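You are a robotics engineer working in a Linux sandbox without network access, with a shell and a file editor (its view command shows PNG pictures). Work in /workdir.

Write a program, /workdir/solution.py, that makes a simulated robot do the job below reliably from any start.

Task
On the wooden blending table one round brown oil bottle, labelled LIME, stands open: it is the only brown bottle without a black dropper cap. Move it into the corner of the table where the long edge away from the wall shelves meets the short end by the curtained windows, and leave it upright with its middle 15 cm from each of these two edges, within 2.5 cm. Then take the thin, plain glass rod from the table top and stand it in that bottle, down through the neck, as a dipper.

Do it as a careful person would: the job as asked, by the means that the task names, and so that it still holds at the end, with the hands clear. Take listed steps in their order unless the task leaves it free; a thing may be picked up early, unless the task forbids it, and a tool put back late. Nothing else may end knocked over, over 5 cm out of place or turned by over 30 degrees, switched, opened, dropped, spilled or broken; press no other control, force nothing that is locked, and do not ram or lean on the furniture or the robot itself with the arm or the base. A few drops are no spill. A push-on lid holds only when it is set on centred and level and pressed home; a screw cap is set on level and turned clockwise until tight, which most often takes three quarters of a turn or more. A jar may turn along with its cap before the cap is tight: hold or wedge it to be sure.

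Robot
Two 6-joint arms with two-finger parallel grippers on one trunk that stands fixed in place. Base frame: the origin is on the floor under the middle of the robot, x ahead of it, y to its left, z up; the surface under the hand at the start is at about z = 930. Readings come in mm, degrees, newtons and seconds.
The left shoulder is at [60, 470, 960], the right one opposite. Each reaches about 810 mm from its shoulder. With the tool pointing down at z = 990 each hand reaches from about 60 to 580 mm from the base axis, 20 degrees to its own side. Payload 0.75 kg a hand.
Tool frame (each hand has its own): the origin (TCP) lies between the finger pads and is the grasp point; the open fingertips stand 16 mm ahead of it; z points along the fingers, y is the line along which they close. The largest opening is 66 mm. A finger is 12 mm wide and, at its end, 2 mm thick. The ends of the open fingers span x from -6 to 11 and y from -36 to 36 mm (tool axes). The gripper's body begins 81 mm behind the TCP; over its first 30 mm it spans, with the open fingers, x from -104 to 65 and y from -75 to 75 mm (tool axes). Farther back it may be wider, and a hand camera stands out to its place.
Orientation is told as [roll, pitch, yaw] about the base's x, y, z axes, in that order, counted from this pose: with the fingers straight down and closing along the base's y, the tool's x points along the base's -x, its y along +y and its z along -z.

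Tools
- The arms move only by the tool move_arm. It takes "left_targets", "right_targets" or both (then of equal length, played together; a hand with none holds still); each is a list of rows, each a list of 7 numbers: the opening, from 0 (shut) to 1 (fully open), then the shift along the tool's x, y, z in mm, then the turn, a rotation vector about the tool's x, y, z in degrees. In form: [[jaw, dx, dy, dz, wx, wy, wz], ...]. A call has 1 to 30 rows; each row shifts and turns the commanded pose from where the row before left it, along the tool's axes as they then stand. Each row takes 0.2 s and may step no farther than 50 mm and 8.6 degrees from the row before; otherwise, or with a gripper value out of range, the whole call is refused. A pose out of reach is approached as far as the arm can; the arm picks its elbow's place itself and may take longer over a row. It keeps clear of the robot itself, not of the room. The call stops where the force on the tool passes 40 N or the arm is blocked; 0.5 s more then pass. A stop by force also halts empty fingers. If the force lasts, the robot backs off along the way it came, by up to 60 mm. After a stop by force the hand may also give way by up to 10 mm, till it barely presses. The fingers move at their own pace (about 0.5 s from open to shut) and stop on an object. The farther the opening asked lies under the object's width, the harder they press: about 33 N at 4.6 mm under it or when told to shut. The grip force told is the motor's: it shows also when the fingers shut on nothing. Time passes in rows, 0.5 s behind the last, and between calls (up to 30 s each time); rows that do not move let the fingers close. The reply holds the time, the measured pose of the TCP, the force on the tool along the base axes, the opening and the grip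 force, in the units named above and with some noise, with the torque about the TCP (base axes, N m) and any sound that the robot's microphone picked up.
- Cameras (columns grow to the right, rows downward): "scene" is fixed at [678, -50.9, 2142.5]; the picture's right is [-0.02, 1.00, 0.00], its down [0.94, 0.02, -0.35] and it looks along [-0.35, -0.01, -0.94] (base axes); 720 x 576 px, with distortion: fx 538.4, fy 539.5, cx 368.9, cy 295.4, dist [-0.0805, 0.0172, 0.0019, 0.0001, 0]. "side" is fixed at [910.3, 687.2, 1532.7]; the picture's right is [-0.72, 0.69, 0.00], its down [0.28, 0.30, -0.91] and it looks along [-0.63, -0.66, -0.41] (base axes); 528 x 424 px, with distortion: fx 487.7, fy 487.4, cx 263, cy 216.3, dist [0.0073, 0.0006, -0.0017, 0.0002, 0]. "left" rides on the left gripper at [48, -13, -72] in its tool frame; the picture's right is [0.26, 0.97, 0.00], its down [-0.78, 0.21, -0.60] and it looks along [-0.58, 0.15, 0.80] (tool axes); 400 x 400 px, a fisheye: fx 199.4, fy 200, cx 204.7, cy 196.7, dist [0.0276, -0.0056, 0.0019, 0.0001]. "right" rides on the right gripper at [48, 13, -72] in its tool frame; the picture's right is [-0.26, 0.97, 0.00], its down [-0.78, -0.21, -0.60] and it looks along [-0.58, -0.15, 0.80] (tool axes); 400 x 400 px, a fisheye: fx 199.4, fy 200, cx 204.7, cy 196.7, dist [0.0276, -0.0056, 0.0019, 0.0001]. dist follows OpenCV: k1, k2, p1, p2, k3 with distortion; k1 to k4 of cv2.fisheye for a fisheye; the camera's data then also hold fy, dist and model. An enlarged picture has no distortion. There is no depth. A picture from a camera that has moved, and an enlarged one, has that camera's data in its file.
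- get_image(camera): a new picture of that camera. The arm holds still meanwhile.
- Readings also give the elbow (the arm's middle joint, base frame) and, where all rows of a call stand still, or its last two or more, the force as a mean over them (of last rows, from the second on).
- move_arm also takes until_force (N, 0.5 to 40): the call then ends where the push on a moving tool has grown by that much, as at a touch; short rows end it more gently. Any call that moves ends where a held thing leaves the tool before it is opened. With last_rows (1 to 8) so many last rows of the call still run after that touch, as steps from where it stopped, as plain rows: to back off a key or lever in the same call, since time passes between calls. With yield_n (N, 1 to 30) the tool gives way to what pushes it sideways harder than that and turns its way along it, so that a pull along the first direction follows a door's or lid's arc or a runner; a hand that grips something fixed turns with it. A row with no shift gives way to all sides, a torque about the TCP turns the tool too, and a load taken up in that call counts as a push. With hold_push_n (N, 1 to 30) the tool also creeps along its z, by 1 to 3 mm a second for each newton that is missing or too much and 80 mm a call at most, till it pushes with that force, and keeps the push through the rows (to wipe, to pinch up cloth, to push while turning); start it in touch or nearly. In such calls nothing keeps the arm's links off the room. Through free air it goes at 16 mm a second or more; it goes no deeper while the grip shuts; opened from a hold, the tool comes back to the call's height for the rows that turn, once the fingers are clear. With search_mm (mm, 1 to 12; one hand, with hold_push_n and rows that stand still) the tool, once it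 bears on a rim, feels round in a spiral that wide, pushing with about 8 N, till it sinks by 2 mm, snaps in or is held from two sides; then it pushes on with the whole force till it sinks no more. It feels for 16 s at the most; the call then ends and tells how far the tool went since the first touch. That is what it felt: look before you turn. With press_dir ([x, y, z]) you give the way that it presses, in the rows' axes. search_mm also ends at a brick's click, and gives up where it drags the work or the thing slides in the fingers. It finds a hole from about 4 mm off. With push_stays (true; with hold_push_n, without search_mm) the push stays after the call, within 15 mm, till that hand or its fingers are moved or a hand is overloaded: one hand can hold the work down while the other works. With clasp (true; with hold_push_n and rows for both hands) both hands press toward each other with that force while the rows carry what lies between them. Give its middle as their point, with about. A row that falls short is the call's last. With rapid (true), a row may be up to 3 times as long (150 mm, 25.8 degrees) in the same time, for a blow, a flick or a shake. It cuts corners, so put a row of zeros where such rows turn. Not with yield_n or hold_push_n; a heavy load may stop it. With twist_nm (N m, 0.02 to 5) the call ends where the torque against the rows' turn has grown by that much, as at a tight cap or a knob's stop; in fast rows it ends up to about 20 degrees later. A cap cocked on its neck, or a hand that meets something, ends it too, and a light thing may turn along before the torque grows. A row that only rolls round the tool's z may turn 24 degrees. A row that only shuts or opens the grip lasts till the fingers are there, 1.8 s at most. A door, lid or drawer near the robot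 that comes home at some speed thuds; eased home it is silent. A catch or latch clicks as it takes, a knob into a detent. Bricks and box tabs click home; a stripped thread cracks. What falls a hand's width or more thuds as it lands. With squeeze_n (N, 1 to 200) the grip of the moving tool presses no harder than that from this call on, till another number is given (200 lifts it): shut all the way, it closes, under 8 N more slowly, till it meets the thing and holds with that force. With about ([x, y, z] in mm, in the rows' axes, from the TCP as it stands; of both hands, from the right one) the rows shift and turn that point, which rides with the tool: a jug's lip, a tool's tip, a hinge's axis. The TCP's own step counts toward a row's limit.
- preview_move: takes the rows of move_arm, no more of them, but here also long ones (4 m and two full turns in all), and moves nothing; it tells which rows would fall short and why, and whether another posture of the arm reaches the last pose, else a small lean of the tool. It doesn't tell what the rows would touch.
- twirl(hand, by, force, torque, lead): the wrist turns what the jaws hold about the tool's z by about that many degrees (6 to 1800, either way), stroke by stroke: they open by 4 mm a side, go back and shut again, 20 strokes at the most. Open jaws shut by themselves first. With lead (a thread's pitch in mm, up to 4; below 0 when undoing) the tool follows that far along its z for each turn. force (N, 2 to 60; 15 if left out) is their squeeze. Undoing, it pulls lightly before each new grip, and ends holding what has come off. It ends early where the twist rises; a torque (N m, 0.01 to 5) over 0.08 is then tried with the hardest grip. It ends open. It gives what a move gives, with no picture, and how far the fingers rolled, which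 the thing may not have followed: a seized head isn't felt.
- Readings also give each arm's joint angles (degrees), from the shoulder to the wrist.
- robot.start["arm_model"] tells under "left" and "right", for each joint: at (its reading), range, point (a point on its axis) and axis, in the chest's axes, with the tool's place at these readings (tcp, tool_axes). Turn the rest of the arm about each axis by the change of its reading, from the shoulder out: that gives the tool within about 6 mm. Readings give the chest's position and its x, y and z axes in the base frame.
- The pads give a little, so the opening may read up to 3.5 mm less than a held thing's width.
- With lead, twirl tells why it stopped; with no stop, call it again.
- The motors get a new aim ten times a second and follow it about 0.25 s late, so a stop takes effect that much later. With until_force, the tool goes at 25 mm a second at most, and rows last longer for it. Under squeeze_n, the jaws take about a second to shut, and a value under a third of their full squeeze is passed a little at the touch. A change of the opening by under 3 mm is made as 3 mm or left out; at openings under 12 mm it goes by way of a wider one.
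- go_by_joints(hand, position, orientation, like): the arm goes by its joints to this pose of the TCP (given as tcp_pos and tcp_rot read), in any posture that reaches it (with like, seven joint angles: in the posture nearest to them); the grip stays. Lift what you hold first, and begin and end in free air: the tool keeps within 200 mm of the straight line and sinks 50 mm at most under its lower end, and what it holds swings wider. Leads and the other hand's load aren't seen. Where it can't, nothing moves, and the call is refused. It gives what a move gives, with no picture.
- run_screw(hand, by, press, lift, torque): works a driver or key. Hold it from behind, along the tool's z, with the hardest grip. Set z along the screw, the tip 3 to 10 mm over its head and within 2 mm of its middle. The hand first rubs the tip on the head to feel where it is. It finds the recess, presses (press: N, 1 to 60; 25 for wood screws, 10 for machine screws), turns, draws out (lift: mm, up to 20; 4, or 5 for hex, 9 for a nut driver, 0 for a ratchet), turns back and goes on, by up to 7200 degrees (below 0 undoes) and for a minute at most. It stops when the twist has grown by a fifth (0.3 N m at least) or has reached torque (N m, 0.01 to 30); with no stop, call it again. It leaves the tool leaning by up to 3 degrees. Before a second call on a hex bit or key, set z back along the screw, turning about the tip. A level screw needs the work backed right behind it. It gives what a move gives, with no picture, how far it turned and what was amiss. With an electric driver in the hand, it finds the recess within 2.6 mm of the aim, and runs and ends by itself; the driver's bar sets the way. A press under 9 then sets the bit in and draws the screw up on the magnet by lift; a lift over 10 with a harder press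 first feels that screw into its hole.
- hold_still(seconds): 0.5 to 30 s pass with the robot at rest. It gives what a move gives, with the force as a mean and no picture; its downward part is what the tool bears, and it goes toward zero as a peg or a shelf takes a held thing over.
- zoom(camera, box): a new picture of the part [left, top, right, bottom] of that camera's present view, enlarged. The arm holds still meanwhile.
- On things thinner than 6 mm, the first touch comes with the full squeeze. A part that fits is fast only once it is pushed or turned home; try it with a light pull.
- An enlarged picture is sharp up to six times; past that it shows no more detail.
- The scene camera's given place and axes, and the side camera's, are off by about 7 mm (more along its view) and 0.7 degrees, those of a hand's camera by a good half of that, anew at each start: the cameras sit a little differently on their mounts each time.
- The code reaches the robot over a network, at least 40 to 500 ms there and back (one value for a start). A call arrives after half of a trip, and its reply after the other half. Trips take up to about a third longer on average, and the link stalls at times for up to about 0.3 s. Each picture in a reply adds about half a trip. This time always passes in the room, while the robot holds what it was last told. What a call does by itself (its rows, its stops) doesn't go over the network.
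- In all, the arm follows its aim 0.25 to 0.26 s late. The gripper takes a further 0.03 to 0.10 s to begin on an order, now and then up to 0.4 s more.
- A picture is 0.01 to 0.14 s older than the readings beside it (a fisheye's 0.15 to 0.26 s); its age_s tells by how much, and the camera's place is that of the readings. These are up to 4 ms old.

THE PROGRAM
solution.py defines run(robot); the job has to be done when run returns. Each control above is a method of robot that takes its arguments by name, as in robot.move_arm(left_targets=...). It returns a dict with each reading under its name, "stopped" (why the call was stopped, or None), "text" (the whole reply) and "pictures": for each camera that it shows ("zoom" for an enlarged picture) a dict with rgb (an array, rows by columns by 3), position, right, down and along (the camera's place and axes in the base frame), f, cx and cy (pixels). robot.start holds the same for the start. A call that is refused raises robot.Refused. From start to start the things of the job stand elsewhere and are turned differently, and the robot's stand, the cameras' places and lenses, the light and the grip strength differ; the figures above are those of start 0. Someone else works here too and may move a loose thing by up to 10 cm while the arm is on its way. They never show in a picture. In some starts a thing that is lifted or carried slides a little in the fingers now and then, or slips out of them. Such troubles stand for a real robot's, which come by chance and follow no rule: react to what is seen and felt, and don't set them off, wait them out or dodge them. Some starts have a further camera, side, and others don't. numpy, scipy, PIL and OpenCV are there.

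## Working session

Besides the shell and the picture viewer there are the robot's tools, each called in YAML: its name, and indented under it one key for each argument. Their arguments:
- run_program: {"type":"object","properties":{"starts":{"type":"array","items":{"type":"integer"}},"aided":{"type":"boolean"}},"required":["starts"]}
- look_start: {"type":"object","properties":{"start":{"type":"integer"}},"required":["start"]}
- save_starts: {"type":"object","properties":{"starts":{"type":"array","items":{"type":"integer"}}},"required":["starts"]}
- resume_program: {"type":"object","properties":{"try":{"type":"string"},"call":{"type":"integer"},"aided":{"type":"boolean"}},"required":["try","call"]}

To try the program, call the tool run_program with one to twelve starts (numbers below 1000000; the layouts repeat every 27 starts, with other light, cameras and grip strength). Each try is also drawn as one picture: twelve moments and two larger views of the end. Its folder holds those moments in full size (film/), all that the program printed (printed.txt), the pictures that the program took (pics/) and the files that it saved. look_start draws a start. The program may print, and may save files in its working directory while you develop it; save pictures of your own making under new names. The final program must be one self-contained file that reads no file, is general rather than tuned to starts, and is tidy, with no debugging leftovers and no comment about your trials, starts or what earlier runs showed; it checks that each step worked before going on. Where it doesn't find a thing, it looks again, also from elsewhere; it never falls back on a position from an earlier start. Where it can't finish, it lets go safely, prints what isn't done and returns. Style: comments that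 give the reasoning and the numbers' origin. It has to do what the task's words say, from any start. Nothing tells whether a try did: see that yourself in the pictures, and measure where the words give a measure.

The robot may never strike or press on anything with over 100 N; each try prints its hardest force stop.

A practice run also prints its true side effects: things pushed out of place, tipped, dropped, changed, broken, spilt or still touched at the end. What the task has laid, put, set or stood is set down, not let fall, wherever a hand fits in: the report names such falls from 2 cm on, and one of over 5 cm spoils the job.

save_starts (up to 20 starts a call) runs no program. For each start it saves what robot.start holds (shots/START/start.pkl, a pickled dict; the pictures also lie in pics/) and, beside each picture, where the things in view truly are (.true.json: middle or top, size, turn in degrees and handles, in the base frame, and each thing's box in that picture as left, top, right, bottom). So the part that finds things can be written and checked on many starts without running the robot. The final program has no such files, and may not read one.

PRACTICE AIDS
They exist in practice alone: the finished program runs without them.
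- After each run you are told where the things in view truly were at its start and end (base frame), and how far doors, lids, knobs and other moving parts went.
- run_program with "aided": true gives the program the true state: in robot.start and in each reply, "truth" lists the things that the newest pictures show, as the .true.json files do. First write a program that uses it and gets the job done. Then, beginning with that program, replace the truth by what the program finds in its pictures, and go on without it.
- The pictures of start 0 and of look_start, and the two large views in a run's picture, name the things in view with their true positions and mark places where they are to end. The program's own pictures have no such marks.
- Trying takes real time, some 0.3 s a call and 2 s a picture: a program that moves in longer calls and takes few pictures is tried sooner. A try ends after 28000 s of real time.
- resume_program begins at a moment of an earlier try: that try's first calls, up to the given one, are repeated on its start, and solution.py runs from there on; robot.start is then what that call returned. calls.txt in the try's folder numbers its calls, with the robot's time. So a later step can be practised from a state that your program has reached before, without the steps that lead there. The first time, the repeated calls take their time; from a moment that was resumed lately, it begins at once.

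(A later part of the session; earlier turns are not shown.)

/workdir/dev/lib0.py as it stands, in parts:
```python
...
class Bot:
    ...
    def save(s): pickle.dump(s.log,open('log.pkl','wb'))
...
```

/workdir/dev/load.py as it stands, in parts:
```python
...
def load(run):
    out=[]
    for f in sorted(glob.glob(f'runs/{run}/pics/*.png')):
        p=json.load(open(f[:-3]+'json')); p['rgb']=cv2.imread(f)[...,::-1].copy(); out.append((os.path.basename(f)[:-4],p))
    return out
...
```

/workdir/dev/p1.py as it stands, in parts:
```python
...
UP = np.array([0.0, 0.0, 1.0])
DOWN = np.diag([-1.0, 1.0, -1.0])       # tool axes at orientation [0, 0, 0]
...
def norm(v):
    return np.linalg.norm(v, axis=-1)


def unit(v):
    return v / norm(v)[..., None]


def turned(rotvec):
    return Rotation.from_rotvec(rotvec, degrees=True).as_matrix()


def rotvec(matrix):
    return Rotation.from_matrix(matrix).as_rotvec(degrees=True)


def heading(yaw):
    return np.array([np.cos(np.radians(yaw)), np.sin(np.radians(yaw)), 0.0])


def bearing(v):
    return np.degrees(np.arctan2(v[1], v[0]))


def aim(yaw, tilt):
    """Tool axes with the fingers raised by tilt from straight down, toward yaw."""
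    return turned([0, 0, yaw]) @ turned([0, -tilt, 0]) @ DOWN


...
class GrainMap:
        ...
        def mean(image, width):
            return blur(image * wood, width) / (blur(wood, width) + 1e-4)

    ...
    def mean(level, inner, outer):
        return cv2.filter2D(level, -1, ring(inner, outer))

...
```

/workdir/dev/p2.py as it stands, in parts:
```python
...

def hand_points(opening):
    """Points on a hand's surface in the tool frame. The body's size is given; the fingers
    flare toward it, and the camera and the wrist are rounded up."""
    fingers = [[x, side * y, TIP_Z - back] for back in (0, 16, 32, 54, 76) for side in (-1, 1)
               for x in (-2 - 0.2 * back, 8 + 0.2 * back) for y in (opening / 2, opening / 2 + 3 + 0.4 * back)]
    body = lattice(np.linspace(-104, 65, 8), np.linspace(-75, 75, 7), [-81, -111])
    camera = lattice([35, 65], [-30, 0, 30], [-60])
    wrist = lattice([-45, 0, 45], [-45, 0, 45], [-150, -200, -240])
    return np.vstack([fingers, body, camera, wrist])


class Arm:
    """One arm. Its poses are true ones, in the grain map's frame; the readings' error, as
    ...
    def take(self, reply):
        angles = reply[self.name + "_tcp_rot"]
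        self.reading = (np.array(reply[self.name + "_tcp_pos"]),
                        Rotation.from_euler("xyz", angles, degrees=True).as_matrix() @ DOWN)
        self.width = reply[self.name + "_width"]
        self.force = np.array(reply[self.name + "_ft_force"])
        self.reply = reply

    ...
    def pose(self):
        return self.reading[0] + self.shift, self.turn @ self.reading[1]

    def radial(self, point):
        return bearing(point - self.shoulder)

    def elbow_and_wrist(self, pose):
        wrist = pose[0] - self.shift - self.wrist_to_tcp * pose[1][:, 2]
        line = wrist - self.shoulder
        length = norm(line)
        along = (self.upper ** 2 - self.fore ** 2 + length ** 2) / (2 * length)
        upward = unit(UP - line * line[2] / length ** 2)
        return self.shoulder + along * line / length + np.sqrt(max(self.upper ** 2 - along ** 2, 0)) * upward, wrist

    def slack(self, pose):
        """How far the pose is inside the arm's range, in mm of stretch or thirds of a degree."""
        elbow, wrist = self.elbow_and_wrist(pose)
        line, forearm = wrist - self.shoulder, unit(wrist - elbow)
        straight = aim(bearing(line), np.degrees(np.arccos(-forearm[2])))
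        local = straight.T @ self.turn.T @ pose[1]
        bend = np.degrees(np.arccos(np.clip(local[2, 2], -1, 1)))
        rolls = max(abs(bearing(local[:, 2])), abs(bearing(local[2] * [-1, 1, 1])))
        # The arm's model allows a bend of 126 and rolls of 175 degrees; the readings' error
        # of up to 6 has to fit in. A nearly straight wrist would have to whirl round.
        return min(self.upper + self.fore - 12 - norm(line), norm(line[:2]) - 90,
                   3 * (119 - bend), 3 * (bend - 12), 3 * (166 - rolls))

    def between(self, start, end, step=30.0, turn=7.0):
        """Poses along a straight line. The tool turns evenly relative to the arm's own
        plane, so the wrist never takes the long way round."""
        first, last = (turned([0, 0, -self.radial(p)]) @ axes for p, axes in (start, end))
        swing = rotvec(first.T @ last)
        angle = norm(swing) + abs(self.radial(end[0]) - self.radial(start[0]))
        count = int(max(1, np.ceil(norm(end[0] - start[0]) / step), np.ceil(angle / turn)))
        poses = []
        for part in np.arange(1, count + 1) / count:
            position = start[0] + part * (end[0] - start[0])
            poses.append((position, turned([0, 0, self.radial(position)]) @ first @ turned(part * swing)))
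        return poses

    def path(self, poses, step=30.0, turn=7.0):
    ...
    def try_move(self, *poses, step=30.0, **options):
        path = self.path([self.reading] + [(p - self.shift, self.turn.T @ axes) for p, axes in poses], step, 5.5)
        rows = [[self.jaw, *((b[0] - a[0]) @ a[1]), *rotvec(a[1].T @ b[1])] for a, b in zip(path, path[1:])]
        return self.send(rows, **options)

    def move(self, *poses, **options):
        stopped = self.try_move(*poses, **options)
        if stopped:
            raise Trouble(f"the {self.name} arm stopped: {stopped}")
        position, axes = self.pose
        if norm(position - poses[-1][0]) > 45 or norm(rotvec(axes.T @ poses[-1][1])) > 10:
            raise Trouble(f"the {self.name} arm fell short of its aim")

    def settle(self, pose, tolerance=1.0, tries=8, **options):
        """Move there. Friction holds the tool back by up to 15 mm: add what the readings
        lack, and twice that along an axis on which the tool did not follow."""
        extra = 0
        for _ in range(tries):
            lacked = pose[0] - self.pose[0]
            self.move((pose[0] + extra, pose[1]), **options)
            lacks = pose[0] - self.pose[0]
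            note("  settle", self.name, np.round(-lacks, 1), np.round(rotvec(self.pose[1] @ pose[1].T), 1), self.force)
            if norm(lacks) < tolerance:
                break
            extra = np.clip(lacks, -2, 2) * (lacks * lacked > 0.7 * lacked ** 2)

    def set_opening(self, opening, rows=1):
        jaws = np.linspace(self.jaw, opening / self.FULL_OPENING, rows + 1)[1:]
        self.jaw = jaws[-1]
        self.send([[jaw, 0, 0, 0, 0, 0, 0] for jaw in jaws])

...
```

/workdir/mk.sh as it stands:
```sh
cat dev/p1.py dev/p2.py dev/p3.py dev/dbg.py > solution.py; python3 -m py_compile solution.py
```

View /workdir/runs/010_start1/film.png

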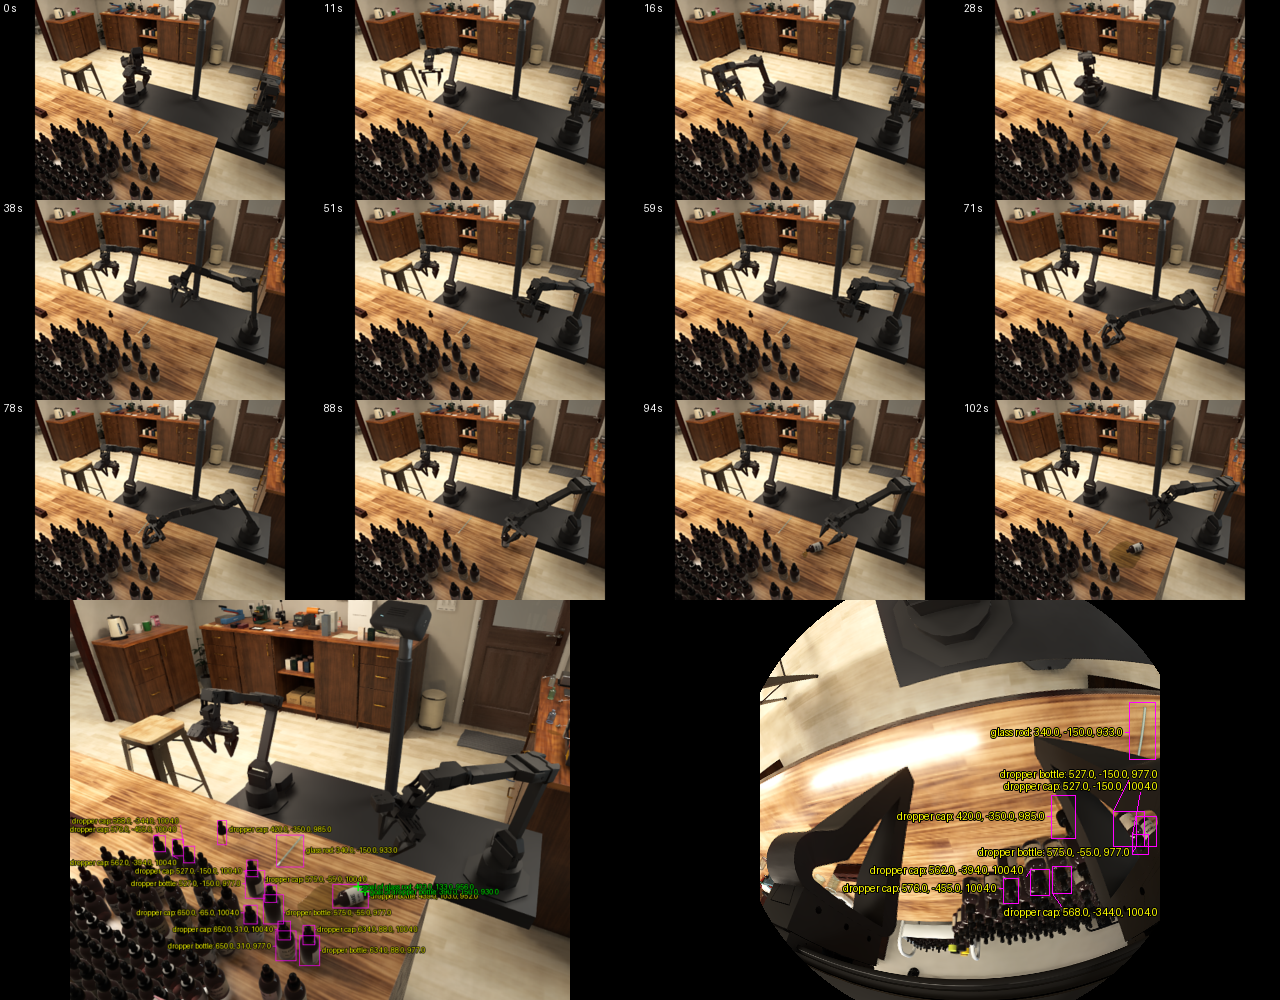

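```bash
cd /workdir && cat > dev/fr.py <<'E'
import sys,pickle,json,numpy as np
src=''.join(open(f'dev/p{i}.py').read() for i in (1,2,3)); exec(src)
np.set_printoptions(suppress=True,precision=2,linewidth=220,formatter={'float':lambda x:f'{x:6.2f}'})
class R: pass
def ik(arm,pose):
    elbow, wrist = arm.elbow_and_wrist(pose)
    line, fore = wrist - arm.shoulder, unit(wrist - elbow); up=unit(elbow-arm.shoulder)
    j1=bearing(line); h=heading(j1)
    a2=np.degrees(np.arctan2(up@h,up[2])); a4=np.degrees(np.arctan2(fore@h,-fore[2]))
    local=aim(j1,a4).T@pose[1]
    return np.array([j1,a2,180-a4-a2,bearing(local[:,2]),np.degrees(np.arccos(local[2,2])),bearing(local[2]*[-1,1,1])])
def series(run,start,hand):
    c=pickle.load(open(f'runs/{run}/calls.pkl','rb'))
    r=R(); r.start=pickle.load(open(f'shots/{start}/start.pkl','rb'))
    arm=Arm(r,hand); cmd=arm.reading; prev=ik(arm,cmd); out=[]
    pc=prev
    for i,(k,kw,rep) in enumerate(c):
        if k=='move_arm' and hand+'_targets' in kw:
            for row in kw[hand+'_targets']:
                cmd=(cmd[0]+cmd[1]@row[1:4],cmd[1]@turned(row[4:]))
            arm.take(rep); q=ik(arm,arm.reading); qc=ik(arm,cmd)
            out.append((i+1,len(kw[hand+'_targets']),q,qc-pc,q-prev,qc-q,np.array(rep[hand+'_joint angles']),cmd[0]-arm.reading[0],arm.force))
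            prev=q; pc=qc
    return out
if __name__=='__main__':
    for o in series(sys.argv[1],sys.argv[2],sys.argv[3]):
        print(f'{o[0]:3d} {o[1]:2d} dq',o[4],'err',o[5],'dx',o[7])
    print(o[2],o[6])
E
python3 dev/fr.py 010_start1 1 left
```

```text
  2  4 dq [  0.39 -12.29   8.84  -0.21   2.84   0.31] err [ -0.28  -0.41   0.03   0.11   0.58  -0.14] dx [ -3.50  -0.50   1.10]
 22 23 dq [-70.19  44.07 -38.13  22.61 -25.13 -46.89] err [  0.18   0.22  -1.05  -0.21   0.16  -0.20] dx [  1.34  -1.30   4.14]
 25 23 dq [ 41.79  27.94 -47.03 -51.73  19.20  86.53] err [  0.29  -1.50   2.61  -0.51  -1.28   0.68] dx [ -0.46   0.99   2.76]
 28 20 dq [ -8.19 -38.31  55.12  24.36   3.81 -78.76] err [  0.21  -1.50   0.48  -0.48  -0.06  -0.19] dx [ -4.80   3.19   6.93]
 31  1 dq [ -0.11  -0.17   0.15   0.01   0.15  -0.12] err [  0.33  -1.34   0.33  -0.49  -0.21  -0.07] dx [ -3.30   2.89   6.63]
 32 16 dq [-22.26  17.67   2.12  36.87 -69.58  -5.45] err [  0.04   0.29  -0.25  -0.08  -0.46  -0.29] dx [  0.83  -2.13  -0.24]
 35  5 dq [  2.74   8.22  -1.73  -3.20  -5.28   0.40] err [  0.29  -0.08  -0.47  -0.52  -0.97   0.13] dx [  2.59  -1.98   6.20]
 38  1 dq [  0.54   1.27  -0.33   1.19  -2.28  -1.32] err [  0.16   0.17  -0.45   0.04  -0.57  -0.36] dx [  2.35  -1.56   2.94]
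 39  1 dq [  0.02   0.46   0.10   1.33  -0.29  -1.29] err [  0.03   0.01  -0.62  -0.81   0.12   0.48] dx [  0.17  -1.56   3.76]
 40  4 dq [  0.49   6.03  -3.12   0.29  -1.72  -0.16] err [  0.20  -0.23  -0.17   0.01  -0.85  -0.65] dx [  2.08  -1.19   5.75]
 41  1 dq [  0.15   0.04   0.05   1.11  -0.94  -1.85] err [  0.26  -0.51   0.28  -0.18  -0.92  -0.03] dx [  1.39   0.23   5.55]
 42  1 dq [  0.20   0.02   0.97  -0.04  -0.75   0.44] err [  0.21  -1.05   0.18  -0.31  -0.44   0.15] dx [  0.82   0.96  11.50]
 43  1 dq [  0.03  -0.05   0.00  -0.89   0.42   1.09] err [ -0.02  -1.39  -0.20   0.52  -0.20  -0.88] dx [  0.50  -0.36  18.61]
 44  1 dq [ -0.30   0.06  -0.56   1.42   0.64  -1.33] err [  0.01  -1.56  -0.83  -0.56  -0.10  -0.01] dx [  0.37  -1.95  24.30]
 45  1 dq [ -0.04  -0.04  -0.16  -0.23   0.04  -0.20] err [  0.19  -1.84  -0.63  -1.06  -0.52   0.65] dx [  0.73  -1.43  26.53]
 46  1 dq [  0.16  -0.04   0.04  -0.57  -0.59   0.63] err [  0.23  -2.03  -0.56  -1.10  -0.34   0.81] dx [  0.93  -0.27  27.83]
 47  1 dq [  0.09   0.01  -0.07  -0.18  -0.02   0.17] err [  0.22  -2.47   0.01  -0.79  -0.32   0.64] dx [  0.03   1.62  28.74]
 48  6 dq [  0.00  -0.04  -0.09  -0.12   0.11   0.14] err [  0.22  -2.43   0.10  -0.67  -0.43   0.50] dx [  0.03   1.62  27.94]
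 49  2 dq [  0.02  -0.54  -0.67  -1.77   2.00   2.51] err [  0.14  -2.85  -0.74  -0.78  -0.15   0.33] dx [  0.00   0.23  38.48]
 50  2 dq [ -0.04  -0.29  -1.11  -0.47   0.42   0.13] err [  0.09  -2.97  -0.47  -0.41  -0.30   0.04] dx [ -0.79   1.00  38.50]
 51 13 dq [  3.51 -38.96  55.48  28.65 -10.82 -33.17] err [ -0.06  -1.71   0.31   0.47  -0.22  -0.91] dx [ -2.09   1.37  11.95]
 54  1 dq [ -0.59  -0.12   1.41   5.79   1.15  -6.85] err [ -0.30  -0.38   0.09   0.11   0.08  -0.15] dx [ -1.88  -0.88   2.37]
 55  1 dq [ -0.43   0.79   0.37   1.61   0.41  -1.20] err [ -0.00   0.27  -0.03  -0.71  -0.46   0.66] dx [ -0.93  -1.69  -2.40]
 56  1 dq [  0.05   0.52  -0.01  -3.09  -0.13   3.31] err [  0.24   0.21  -0.36   0.63  -0.69  -0.83] dx [  2.16  -2.35   2.02]
 57  1 dq [  0.59   0.20  -0.15   1.64  -0.56  -1.70] err [  0.11   0.25  -0.91   0.18  -0.51  -0.37] dx [  2.86  -4.41   4.99]
 58  1 dq [ -0.17   0.10  -0.79  -0.90   0.13   0.75] err [ -0.22   0.07  -0.53   0.80  -0.18  -1.03] dx [  0.75  -3.88   4.15]
 59  1 dq [ -0.73   0.03  -0.03   1.85   0.55  -1.98] err [  0.05  -0.53   0.36  -0.19  -0.32  -0.04] dx [ -1.52   0.86   1.62]
 60  1 dq [  0.37  -0.04   1.34   0.32  -0.23  -0.25] err [  0.47  -0.96   0.19  -0.83  -0.84   0.77] dx [  0.00   1.27   5.80]
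 61  1 dq [  0.44   0.03   0.01  -2.26  -0.45   2.36] err [  0.23  -1.35  -0.53  -0.20  -0.52   0.13] dx [  1.50  -1.59  14.45]
 62  3 dq [ -0.30   0.31   0.29   9.35  -0.70 -10.00] err [  0.26  -0.07   0.32   0.53  -0.88  -0.61] dx [ -0.50  -0.17  -1.09]
 63  5 dq [  0.07   0.02   0.14   1.06  -0.59  -0.96] err [  0.19  -0.09   0.18  -0.53  -0.30   0.35] dx [ -0.30   1.03  -1.09]
 64  6 dq [ -4.69 -14.71  -3.73 -30.31  14.84  31.87] err [  0.14  -1.45  -0.74  -1.13   0.21   1.08] dx [ -1.35   1.53  13.95]
 67  1 dq [ -0.12  -0.02  -0.13   0.17   0.19  -0.24] err [  0.26  -1.43  -0.61  -1.30   0.02   1.33] dx [ -1.25   1.73  12.85]
 68  9 dq [ 12.47  11.07 -27.19 -48.57  31.57  60.29] err [  0.46   0.32  -0.09  -0.76  -0.13   0.45] dx [  1.77  -0.42  -1.29]
[-44.16   5.34  80.94  -4.80  67.22  -2.96] [ 44.20  -5.90   0.00  92.10   4.80  67.30   3.00]
```

```bash
cd /workdir && python3 - <<'E'
from PIL import Image
a=[Image.open(f'runs/010_start1/pics/{n}_left.png').resize((500,500)) for n in ('047','066')]
import glob
print(sorted(glob.glob('runs/008_start1/pics/*left.png')))
f=Image.open('runs/010_start1/film/09_88s.png'); print(f.size)
w,h=f.size
b=[Image.open('runs/010_start1/film/'+n).crop((int(w*.38),int(h*.58),int(w*.78),int(h*.88))).resize((500,400),Image.LANCZOS) for n in ('08_78s.png','09_88s.png','10_94s.png')]
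o=Image.new('RGB',(1500,900))
c=Image.open(sorted(glob.glob('runs/008_start1/pics/*left.png'))[6]).resize((500,500))
for i,x in enumerate(a+[c]): o.paste(x,(500*i,0))
for i,x in enumerate(b): o.paste(x,(500*i,500))
o.save('v/a.png')
E
```

```text
['runs/008_start1/pics/000_left.png', 'runs/008_start1/pics/029_left.png', 'runs/008_start1/pics/033_left.png', 'runs/008_start1/pics/037_left.png', 'runs/008_start1/pics/043_left.png', 'runs/008_start1/pics/046_left.png', 'runs/008_start1/pics/060_left.png', 'runs/008_start1/pics/072_left.png', 'runs/008_start1/pics/105_left.png', 'runs/008_start1/pics/109_left.png', 'runs/008_start1/pics/114_left.png', 'runs/008_start1/pics/118_left.png']
(640, 400)
```

View /workdir/v/a.png

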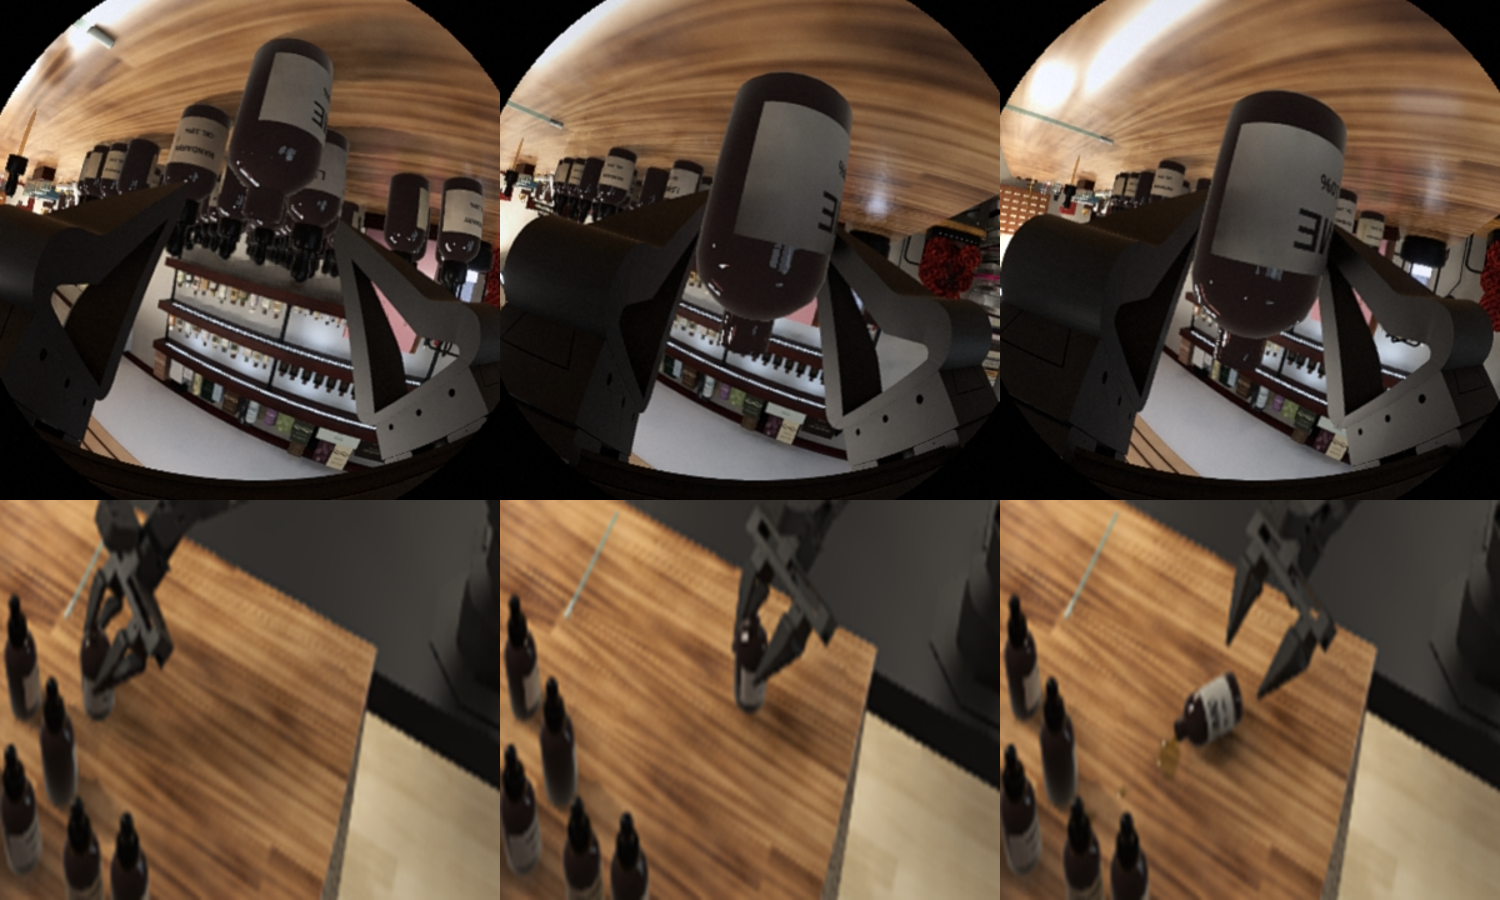

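```bash
cd /workdir && python3 - <<'E'
s=open('dev/p2.py').read()
old=s[s.index("    def elbow_and_wrist(self"):s.index("    def between(self")]
new='''    def elbow_and_wrist(self, pose):
        """Their places as the readings would have them."""
        wrist = pose[0] - self.shift - self.wrist_to_tcp * pose[1][:, 2] @ self.turn
        line = wrist - self.shoulder
        length = norm(line)
        along = (self.upper ** 2 - self.fore ** 2 + length ** 2) / (2 * length)
        upward = unit(UP - line * line[2] / length ** 2)
        return self.shoulder + along * line / length + np.sqrt(max(self.upper ** 2 - along ** 2, 0)) * upward, wrist

    def joints(self, pose):
        """The arm's yaw, the upper arm's tilt, the elbow's bend, and the wrist's roll, bend, roll."""
        elbow, wrist = self.elbow_and_wrist(pose)
        yaw = self.radial(wrist)
        upper, fore = (bearing([-limb[2], limb @ heading(yaw)]) for limb in (elbow - self.shoulder, wrist - elbow))
        local = aim(yaw, fore).T @ self.turn.T @ pose[1]
        return np.array([yaw, upper % 360, upper % 360 - fore,
                         bearing(local[:, 2]), np.degrees(np.arccos(local[2, 2])), bearing(local[2] * [-1, 1, 1])])

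    def pose_at(self, joints):
        upper, fore = aim(*joints[:2]), aim(joints[0], joints[1] - joints[2])
        axes = fore @ Rotation.from_euler("ZYZ", joints[3:], degrees=True).as_matrix()
        reach = (self.upper * upper + self.fore * fore + self.wrist_to_tcp * axes)[:, 2]
        return self.shoulder + reach + self.shift, self.turn @ axes

    def slack(self, pose):
        """How far the pose is inside the arm's range, in mm of stretch or thirds of a degree."""
        line = self.elbow_and_wrist(pose)[1] - self.shoulder
        roll, bend, spin = abs(self.joints(pose)[3:])
        # The arm's model allows a bend of 126 and rolls of 175 degrees; the readings' error
        # of up to 6 has to fit in. A nearly straight wrist would have to whirl round.
        return min(self.upper + self.fore - 12 - norm(line), norm(line[:2]) - 90,
                   3 * (119 - bend), 2 * (bend - 14), 3 * (166 - max(roll, spin)))

'''
s=s.replace(old,new)
old=s[s.index("    def settle(self"):s.index("    def set_opening(self")]
new='''    def settle(self, pose, tolerance, point=np.zeros(3), tries=10, step=15.0):
        """Move until this point of the tool is where the pose has it. Friction holds each joint
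        back by up to 3 degrees: add what the readings lack, and more where a joint stuck."""
        wanted, extra = self.joints(pose), 0
        for _ in range(tries):
            lacked = wanted - self.joints(self.pose)
            self.move(self.pose_at(wanted + extra), step=min(step, norm(pose[0] - self.pose[0]) / ROWS + 0.1))
            lacks = wanted - self.joints(self.pose)
            miss = self.place(point) - pose[0] - pose[1] @ point
            note("  settle", self.name, np.round(miss, 1), np.round(lacks, 1), self.force)
            if norm(miss / tolerance) < 1:
                return True
            extra = BOOST * np.clip(lacks, -0.4, 0.4) * (lacks * lacked > 0.6 * lacked ** 2)
        return False

    def place(self, point):
        position, axes = self.pose
        return position + axes @ point

    def lower(self, height):
        """Go straight down until the table bears the tool, which it should at this height."""
        stalled = 0
        # Friction takes up to 45 mm of the way before the tool follows. Near that height it
        # has long been following, and 10 mm more press with 5 to 10 N.
        while stalled < (10 if self.pose[0][2] < height + 5 else 50) and self.pose[0][2] > height - 5:
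            before = self.pose[0][2]
            step = np.clip(before - height, 4, 8)
            stopped = self.try_move(raised(self.pose, -step), step=2.5)
            stalled = (stalled + step) * (before - self.pose[0][2] < 0.2 * step)
            note("  lower", round(self.pose[0][2] - height, 1), stalled, self.force)
            if stopped or (stalled >= 10 and self.force[2] > 22):
                break
        # Take the press off, or the hand would spring as it opens.
        self.try_move(raised(self.pose, min(stalled, 10) / 2))

'''
s=s.replace(old,new)
s=s.replace('''def hand_points(opening):''','''ROWS, BOOST = 2, 1.0


def raised(pose, height):
    return pose[0] + height * UP, pose[1]


def hand_points(opening):''')
open('dev/p2.py','w').write(s)
E
cat > dev/probe2.py <<'E'

def run(robot):
    global ROWS,BOOST
    log=open('log.txt','w')
    def P(*a): print(*a,file=log,flush=True)
    np.set_printoptions(suppress=True,precision=1,linewidth=200)
    arm=Arm(robot,'right'); left=Arm(robot,'left')
    left.move((left.shoulder+[170,0,200],DOWN))
    pos=arm.shoulder+500*heading(45); pos[2]=1210
    arm.move((pos,aim(15,45)),(pos,aim(15,95)))
    base=np.array([390,150,1180.]); axes=aim(62-30,100); point=np.array([0,0,-118.])@axes
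    rnd=np.random.default_rng(0)
    offs=rnd.uniform(-8,8,(5,3))
    for ROWS,BOOST in ((0.9,0),(2,0),(2,1),(4,1),(4,0)):
        res=[]
        for o in offs:
            arm.move((base+[-30,-60,30],axes),(base,axes),step=25)
            tgt=(base+[o[0],o[1],-15],axes); seq=[]
            global note
            def note(*w): seq.append(w[2])
            arm.settle(tgt,np.array([0.3,0.3,0.5]),point,tries=7)
            seq=np.array(seq+[seq[-1]]*(7-len(seq))); res.append(seq)
        res=np.array(res)
        P(ROWS,BOOST,'lat rms',np.sqrt((res[...,:2]**2).sum(-1).mean(0)),'max',norm(res[...,:2]).max(0),'z',np.sqrt((res[...,2]**2).mean(0)),'min',res[...,2].min(0))
        # stepwise descent with lateral correction
        seq=[]
        z=arm.pose[0][2]
        for k in range(10):
            arm.move((np.r_[tgt[0][:2],arm.pose[0][2]-5],axes),step=5/ROWS+0.1)
            seq.append(arm.place(point)-tgt[0]-axes@point)
        seq=np.array(seq); P('    descent lat',norm(seq[:,:2]),'z',seq[:,2])
E
cat dev/p1.py dev/p2.py dev/probe2.py > solution.py; python3 - <<'E'
import pickle,numpy as np
exec(open('/workdir/solution.py').read())
class R: pass
r=R(); r.start=pickle.load(open('/workdir/shots/1/start.pkl','rb'))
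a=Arm(r,'right'); a.shift=np.array([3,4,5.]); a.turn=turned([2,3,1])
for p in [a.pose,(np.array([390,150,1180.]),aim(32,100)),(np.array([230,-470,1160.]),DOWN)]:
    j=a.joints(p); q=a.pose_at(j); print(np.round(j,1),np.round(q[0]-p[0],3),np.round(rotvec(q[1].T@p[1]),3))
E
```

```text
[ 49.6 155.1  30.    0.  125.   49.5] [-0. -0.  0.] [-0. -0.  0.]
[  72.6  128.8   41.9 -110.4   43.3  103.9] [-0. -0.  0.] [ 0. -0.  0.]
[  1.1 203.3  91.1  -2.2 109.3   1.3] [0. 0. 0.] [-0.  0. -0.]
```

run_program:
  starts: [1,0]
  aided: true

```text
start 1: the program ran to its end; ended at 330 s after 252 calls; force stops 0; side effects: none; picture: runs/011_start1/film.png
truly, at the start (base frame, mm): dropper bottle middle [480.0, -53.0, 977.0], turned 168.0 degrees; blending table left end top [360.0, -250.0, 930.0], turned -90.0 degrees; glass rod middle [340.0, -150.0, 933.0], turned -90.0 degrees; dropper cap middle [420.0, -350.0, 985.0], turned -90.0 degrees; dropper cap middle [527.0, -150.0, 1004.0], turned -126.0 degrees; dropper bottle middle [527.0, -150.0, 977.0], turned -126.0 degrees; dropper cap middle [568.0, -291.0, 1004.0], turned 72.0 degrees; dropper cap middle [575.0, -55.0, 1004.0], turned -73.0 degrees; dropper cap middle [568.0, -344.0, 1004.0], turned -133.0 degrees; dropper bottle middle [568.0, -291.0, 977.0], turned 72.0 degrees; dropper cap middle [622.0, -253.0, 1004.0], turned 142.0 degrees; dropper cap middle [562.0, -394.0, 1004.0], turned -43.0 degrees; dropper bottle middle [575.0, -55.0, 977.0], turned -73.0 degrees; dropper bottle middle [568.0, -344.0, 977.0], turned -133.0 degrees; dropper bottle middle [622.0, -160.0, 994.0], turned 35.0 degrees; dropper bottle middle [622.0, -253.0, 977.0], turned 142.0 degrees
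truly, at the end (base frame, mm): dropper bottle middle [480.0, -53.0, 977.0], turned 168.0 degrees; blending table left end top [360.0, -250.0, 930.0], turned -90.0 degrees; glass rod middle [340.0, -150.0, 933.0], turned -90.0 degrees; dropper cap middle [634.0, 88.0, 1004.0], turned -123.0 degrees; dropper cap middle [575.0, -55.0, 1004.0], turned -73.0 degrees; dropper cap middle [650.0, 31.0, 1004.0], turned 147.0 degrees; dropper bottle middle [634.0, 88.0, 977.0], turned -123.0 degrees; dropper bottle middle [575.0, -55.0, 977.0], turned -73.0 degrees; dropper bottle middle [650.0, 31.0, 977.0], turned 147.0 degrees; dropper cap middle [527.0, -150.0, 1004.0], turned -126.0 degrees; dropper cap middle [650.0, -65.0, 1004.0], turned -168.0 degrees; dropper bottle middle [527.0, -150.0, 977.0], turned -126.0 degrees; dropper cap middle [745.0, 116.0, 1004.0], turned -133.0 degrees; dropper bottle middle [650.0, -65.0, 977.0], turned -168.0 degrees; dropper cap middle [754.0, 57.0, 1004.0], turned 62.0 degrees; dropper bottle middle [745.0, 116.0, 977.0], turned -133.0 degrees

start 0: the program ran to its end; ended at 333 s after 252 calls; force stops 0; side effects: none; picture: runs/011_start0/film.png
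truly, at the start (base frame, mm): dropper bottle middle [469.0, -37.0, 977.0], turned -71.0 degrees; blending table left end top [360.0, -250.0, 930.0], turned -90.0 degrees; glass rod middle [340.0, -150.0, 933.0], turned -90.0 degrees; dropper cap middle [420.0, -350.0, 985.0], turned -90.0 degrees; dropper cap middle [562.0, -393.0, 1004.0], turned -43.0 degrees; dropper cap middle [576.0, -455.0, 1004.0], turned 167.0 degrees; dropper cap middle [568.0, -344.0, 1004.0], turned -133.0 degrees; dropper bottle middle [562.0, -393.0, 977.0], turned -43.0 degrees; dropper bottle middle [576.0, -455.0, 977.0], turned 167.0 degrees; dropper cap middle [568.0, -291.0, 1004.0], turned 72.0 degrees; dropper bottle middle [568.0, -344.0, 977.0], turned -133.0 degrees; dropper bottle middle [568.0, -291.0, 977.0], turned 72.0 degrees; dropper bottle middle [666.0, -450.0, 994.0], turned 146.0 degrees; dropper cap middle [623.0, -252.0, 1004.0], turned 142.0 degrees; dropper bottle middle [666.0, -501.0, 994.0], turned -145.0 degrees; dropper cap middle [680.0, -563.0, 1004.0], turned 162.0 degrees
truly, at the end (base frame, mm): dropper bottle middle [469.0, -37.0, 977.0], turned -71.0 degrees; blending table left end top [360.0, -250.0, 930.0], turned -90.0 degrees; glass rod middle [340.0, -150.0, 933.0], turned -90.0 degrees; dropper cap middle [634.0, 88.0, 1004.0], turned -123.0 degrees; dropper cap middle [575.0, -55.0, 1004.0], turned -73.0 degrees; dropper bottle middle [634.0, 88.0, 977.0], turned -123.0 degrees; dropper cap middle [650.0, 31.0, 1004.0], turned 147.0 degrees; dropper bottle middle [575.0, -55.0, 977.0], turned -73.0 degrees; dropper bottle middle [650.0, 31.0, 977.0], turned 147.0 degrees; dropper cap middle [527.0, -149.0, 1004.0], turned -126.0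 degrees; dropper cap middle [650.0, -65.0, 1004.0], turned -168.0 degrees; dropper bottle middle [527.0, -149.0, 977.0], turned -126.0 degrees; dropper cap middle [745.0, 116.0, 1004.0], turned -133.0 degrees; dropper bottle middle [650.0, -65.0, 977.0], turned -168.0 degrees; dropper cap middle [754.0, 57.0, 1004.0], turned 62.0 degrees; dropper bottle middle [745.0, 116.0, 977.0], turned -133.0 degrees
```

```bash
cd /workdir && for d in $(ls -d runs/* | tail -2); do cat $d/log.txt; done | cut -c1-250
```

```text
0.9 0 lat rms [2.5 1.8 1.  1.2 0.7 1.6 0.9] max [3.3 3.  1.7 2.1 1.  2.4 1.6] z [4.9 4.3 6.  7.6 6.9 4.3 2. ] min [ -0.3  -7.8  -8.8 -10.2  -9.5  -6.2  -3.4]
    descent lat [1.5 0.9 1.1 2.  1.5 1.3 0.6 1.6 1.3 0.9] z [ -6.1 -10.6 -15.2 -16.5 -15.2 -13.7 -20.7 -24.  -26.8 -32.4]
2 0 lat rms [2.9 1.6 1.6 0.7 1.1 1.1 1.3] max [4.  2.2 2.1 1.  1.5 1.5 1.7] z [3.9 4.7 6.7 6.5 6.3 4.7 4.4] min [-1.9 -8.9 -9.5 -8.7 -9.2 -7.1 -6.8]
    descent lat [0.9 0.5 1.2 0.2 0.4 0.9 0.6 1.6 1.4 0.8] z [ -7.5 -11.8 -13.4 -12.3 -12.5 -15.7 -19.6 -23.4 -28.7 -33.1]
2 1 lat rms [2.5 1.4 1.3 0.7 1.  1.6 1.3] max [3.8 2.  1.7 1.5 1.5 2.5 1.9] z [5.9 4.  4.  4.5 4.3 3.4 3.9] min [-10.3  -7.9  -6.3  -6.3  -7.9  -6.3  -5.2]
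    descent lat [1.4 0.7 0.3 1.  0.7 0.4 0.5 1.8 1.9 0.3] z [  5.    5.8   5.7   4.6   1.1  -2.7  -7.1 -12.6 -16.6 -21. ]
4 1 lat rms [3.2 3.6 1.4 1.4 1.4 1.  0.8] max [4.9 6.9 2.2 1.7 2.1 1.3 1.3] z [3.8 6.  9.2 6.7 4.4 2.2 4. ] min [ -0.9 -11.1 -11.9  -8.6  -3.1  -0.1   2.4]
    descent lat [1.2 0.4 1.  1.1 0.8 0.6 0.4 1.9 0.7 0.4] z [  4.3   5.6   2.2   0.9   0.7  -2.   -6.8 -14.  -17.  -21.3]
4 0 lat rms [2.9 1.7 1.1 1.  1.1 0.8 0.9] max [3.6 2.2 1.6 1.2 1.3 1.2 1.2] z [3.6 4.6 6.1 7.1 5.6 4.2 4.2] min [-1.7 -9.1 -9.3 -9.3 -6.8 -6.8 -7.1]
    descent lat [1.5 0.7 1.  0.1 0.6 1.1 0.9 0.7 0.4 1. ] z [ -3.1 -10.7 -12.7 -11.6 -12.1 -17.  -16.7 -19.2 -23.8 -26.8]
0.9 0 lat rms [3.6 1.3 1.3 1.3 1.  1.  1.3] max [5.3 2.4 2.  2.2 1.3 1.4 2. ] z [4.9 4.9 7.7 8.1 5.5 4.8 1.7] min [ -0.6  -7.6 -11.2 -10.7  -9.3  -8.7  -2.6]
    descent lat [0.7 0.6 0.5 0.4 1.3 0.5 0.6 1.  1.7 0.5] z [  2.4   0.9  -1.6  -1.   -8.6  -7.3  -8.2  -9.5 -11.8 -16.7]
2 0 lat rms [3.  2.1 1.4 0.9 1.  1.4 1.3] max [4.5 2.8 2.3 1.4 1.7 2.6 2. ] z [3.4 3.4 9.6 9.  4.5 4.9 4.7] min [ -0.8  -5.1 -16.7 -12.5  -7.3  -6.4  -5.8]
    descent lat [0.5 1.4 0.7 0.8 0.8 1.2 0.9 1.7 0.6 2. ] z [-11.5 -15.6 -16.5 -18.9 -24.5 -27.1 -32.  -37.9 -41.2 -48.1]
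2 1 lat rms [2.  1.7 1.8 1.3 1.  1.3 1.5] max [3.  2.8 2.4 2.7 1.4 2.  2.1] z [3.5 5.  6.6 4.6 5.9 4.2 3. ] min [ -1.2  -9.2 -10.4  -6.4  -7.8  -5.8   0.7]
    descent lat [2.3 0.6 1.4 0.7 0.5 1.2 0.8 0.6 0.3 1.3] z [ -1.5  -6.2 -11.8 -10.6  -9.4  -9.2  -8.6  -8.7 -16.4 -17.2]
4 1 lat rms [2.6 2.  2.1 2.1 2.4 2.3 2.6] max [4.1 2.8 2.7 3.2 3.1 3.7 3.5] z [3.9 5.7 8.3 5.5 4.8 6.1 4.8] min [  0.   -8.  -11.4  -9.   -2.3  -2.2  -5.1]
    descent lat [1.8 0.3 1.3 0.7 0.6 0.9 1.4 1.4 0.8 1.4] z [  3.7   3.9   0.4  -1.9  -7.  -12.4 -17.9 -27.2 -31.9 -35.6]
4 0 lat rms [3.3 1.9 1.6 0.9 1.2 1.  0.8] max [4.9 2.7 2.2 1.5 1.8 1.6 1.2] z [4.5 7.2 8.7 8.4 5.5 3.9 3.1] min [ -0.3 -14.4 -12.7 -10.3  -8.6  -5.1  -3.8]
    descent lat [1.3 0.9 0.2 0.5 1.1 2.5 1.1 0.5 1.9 1. ] z [ -2.7  -7.4  -9.8 -11.8 -13.9 -14.7 -13.7 -14.1 -18.6 -23.4]
```

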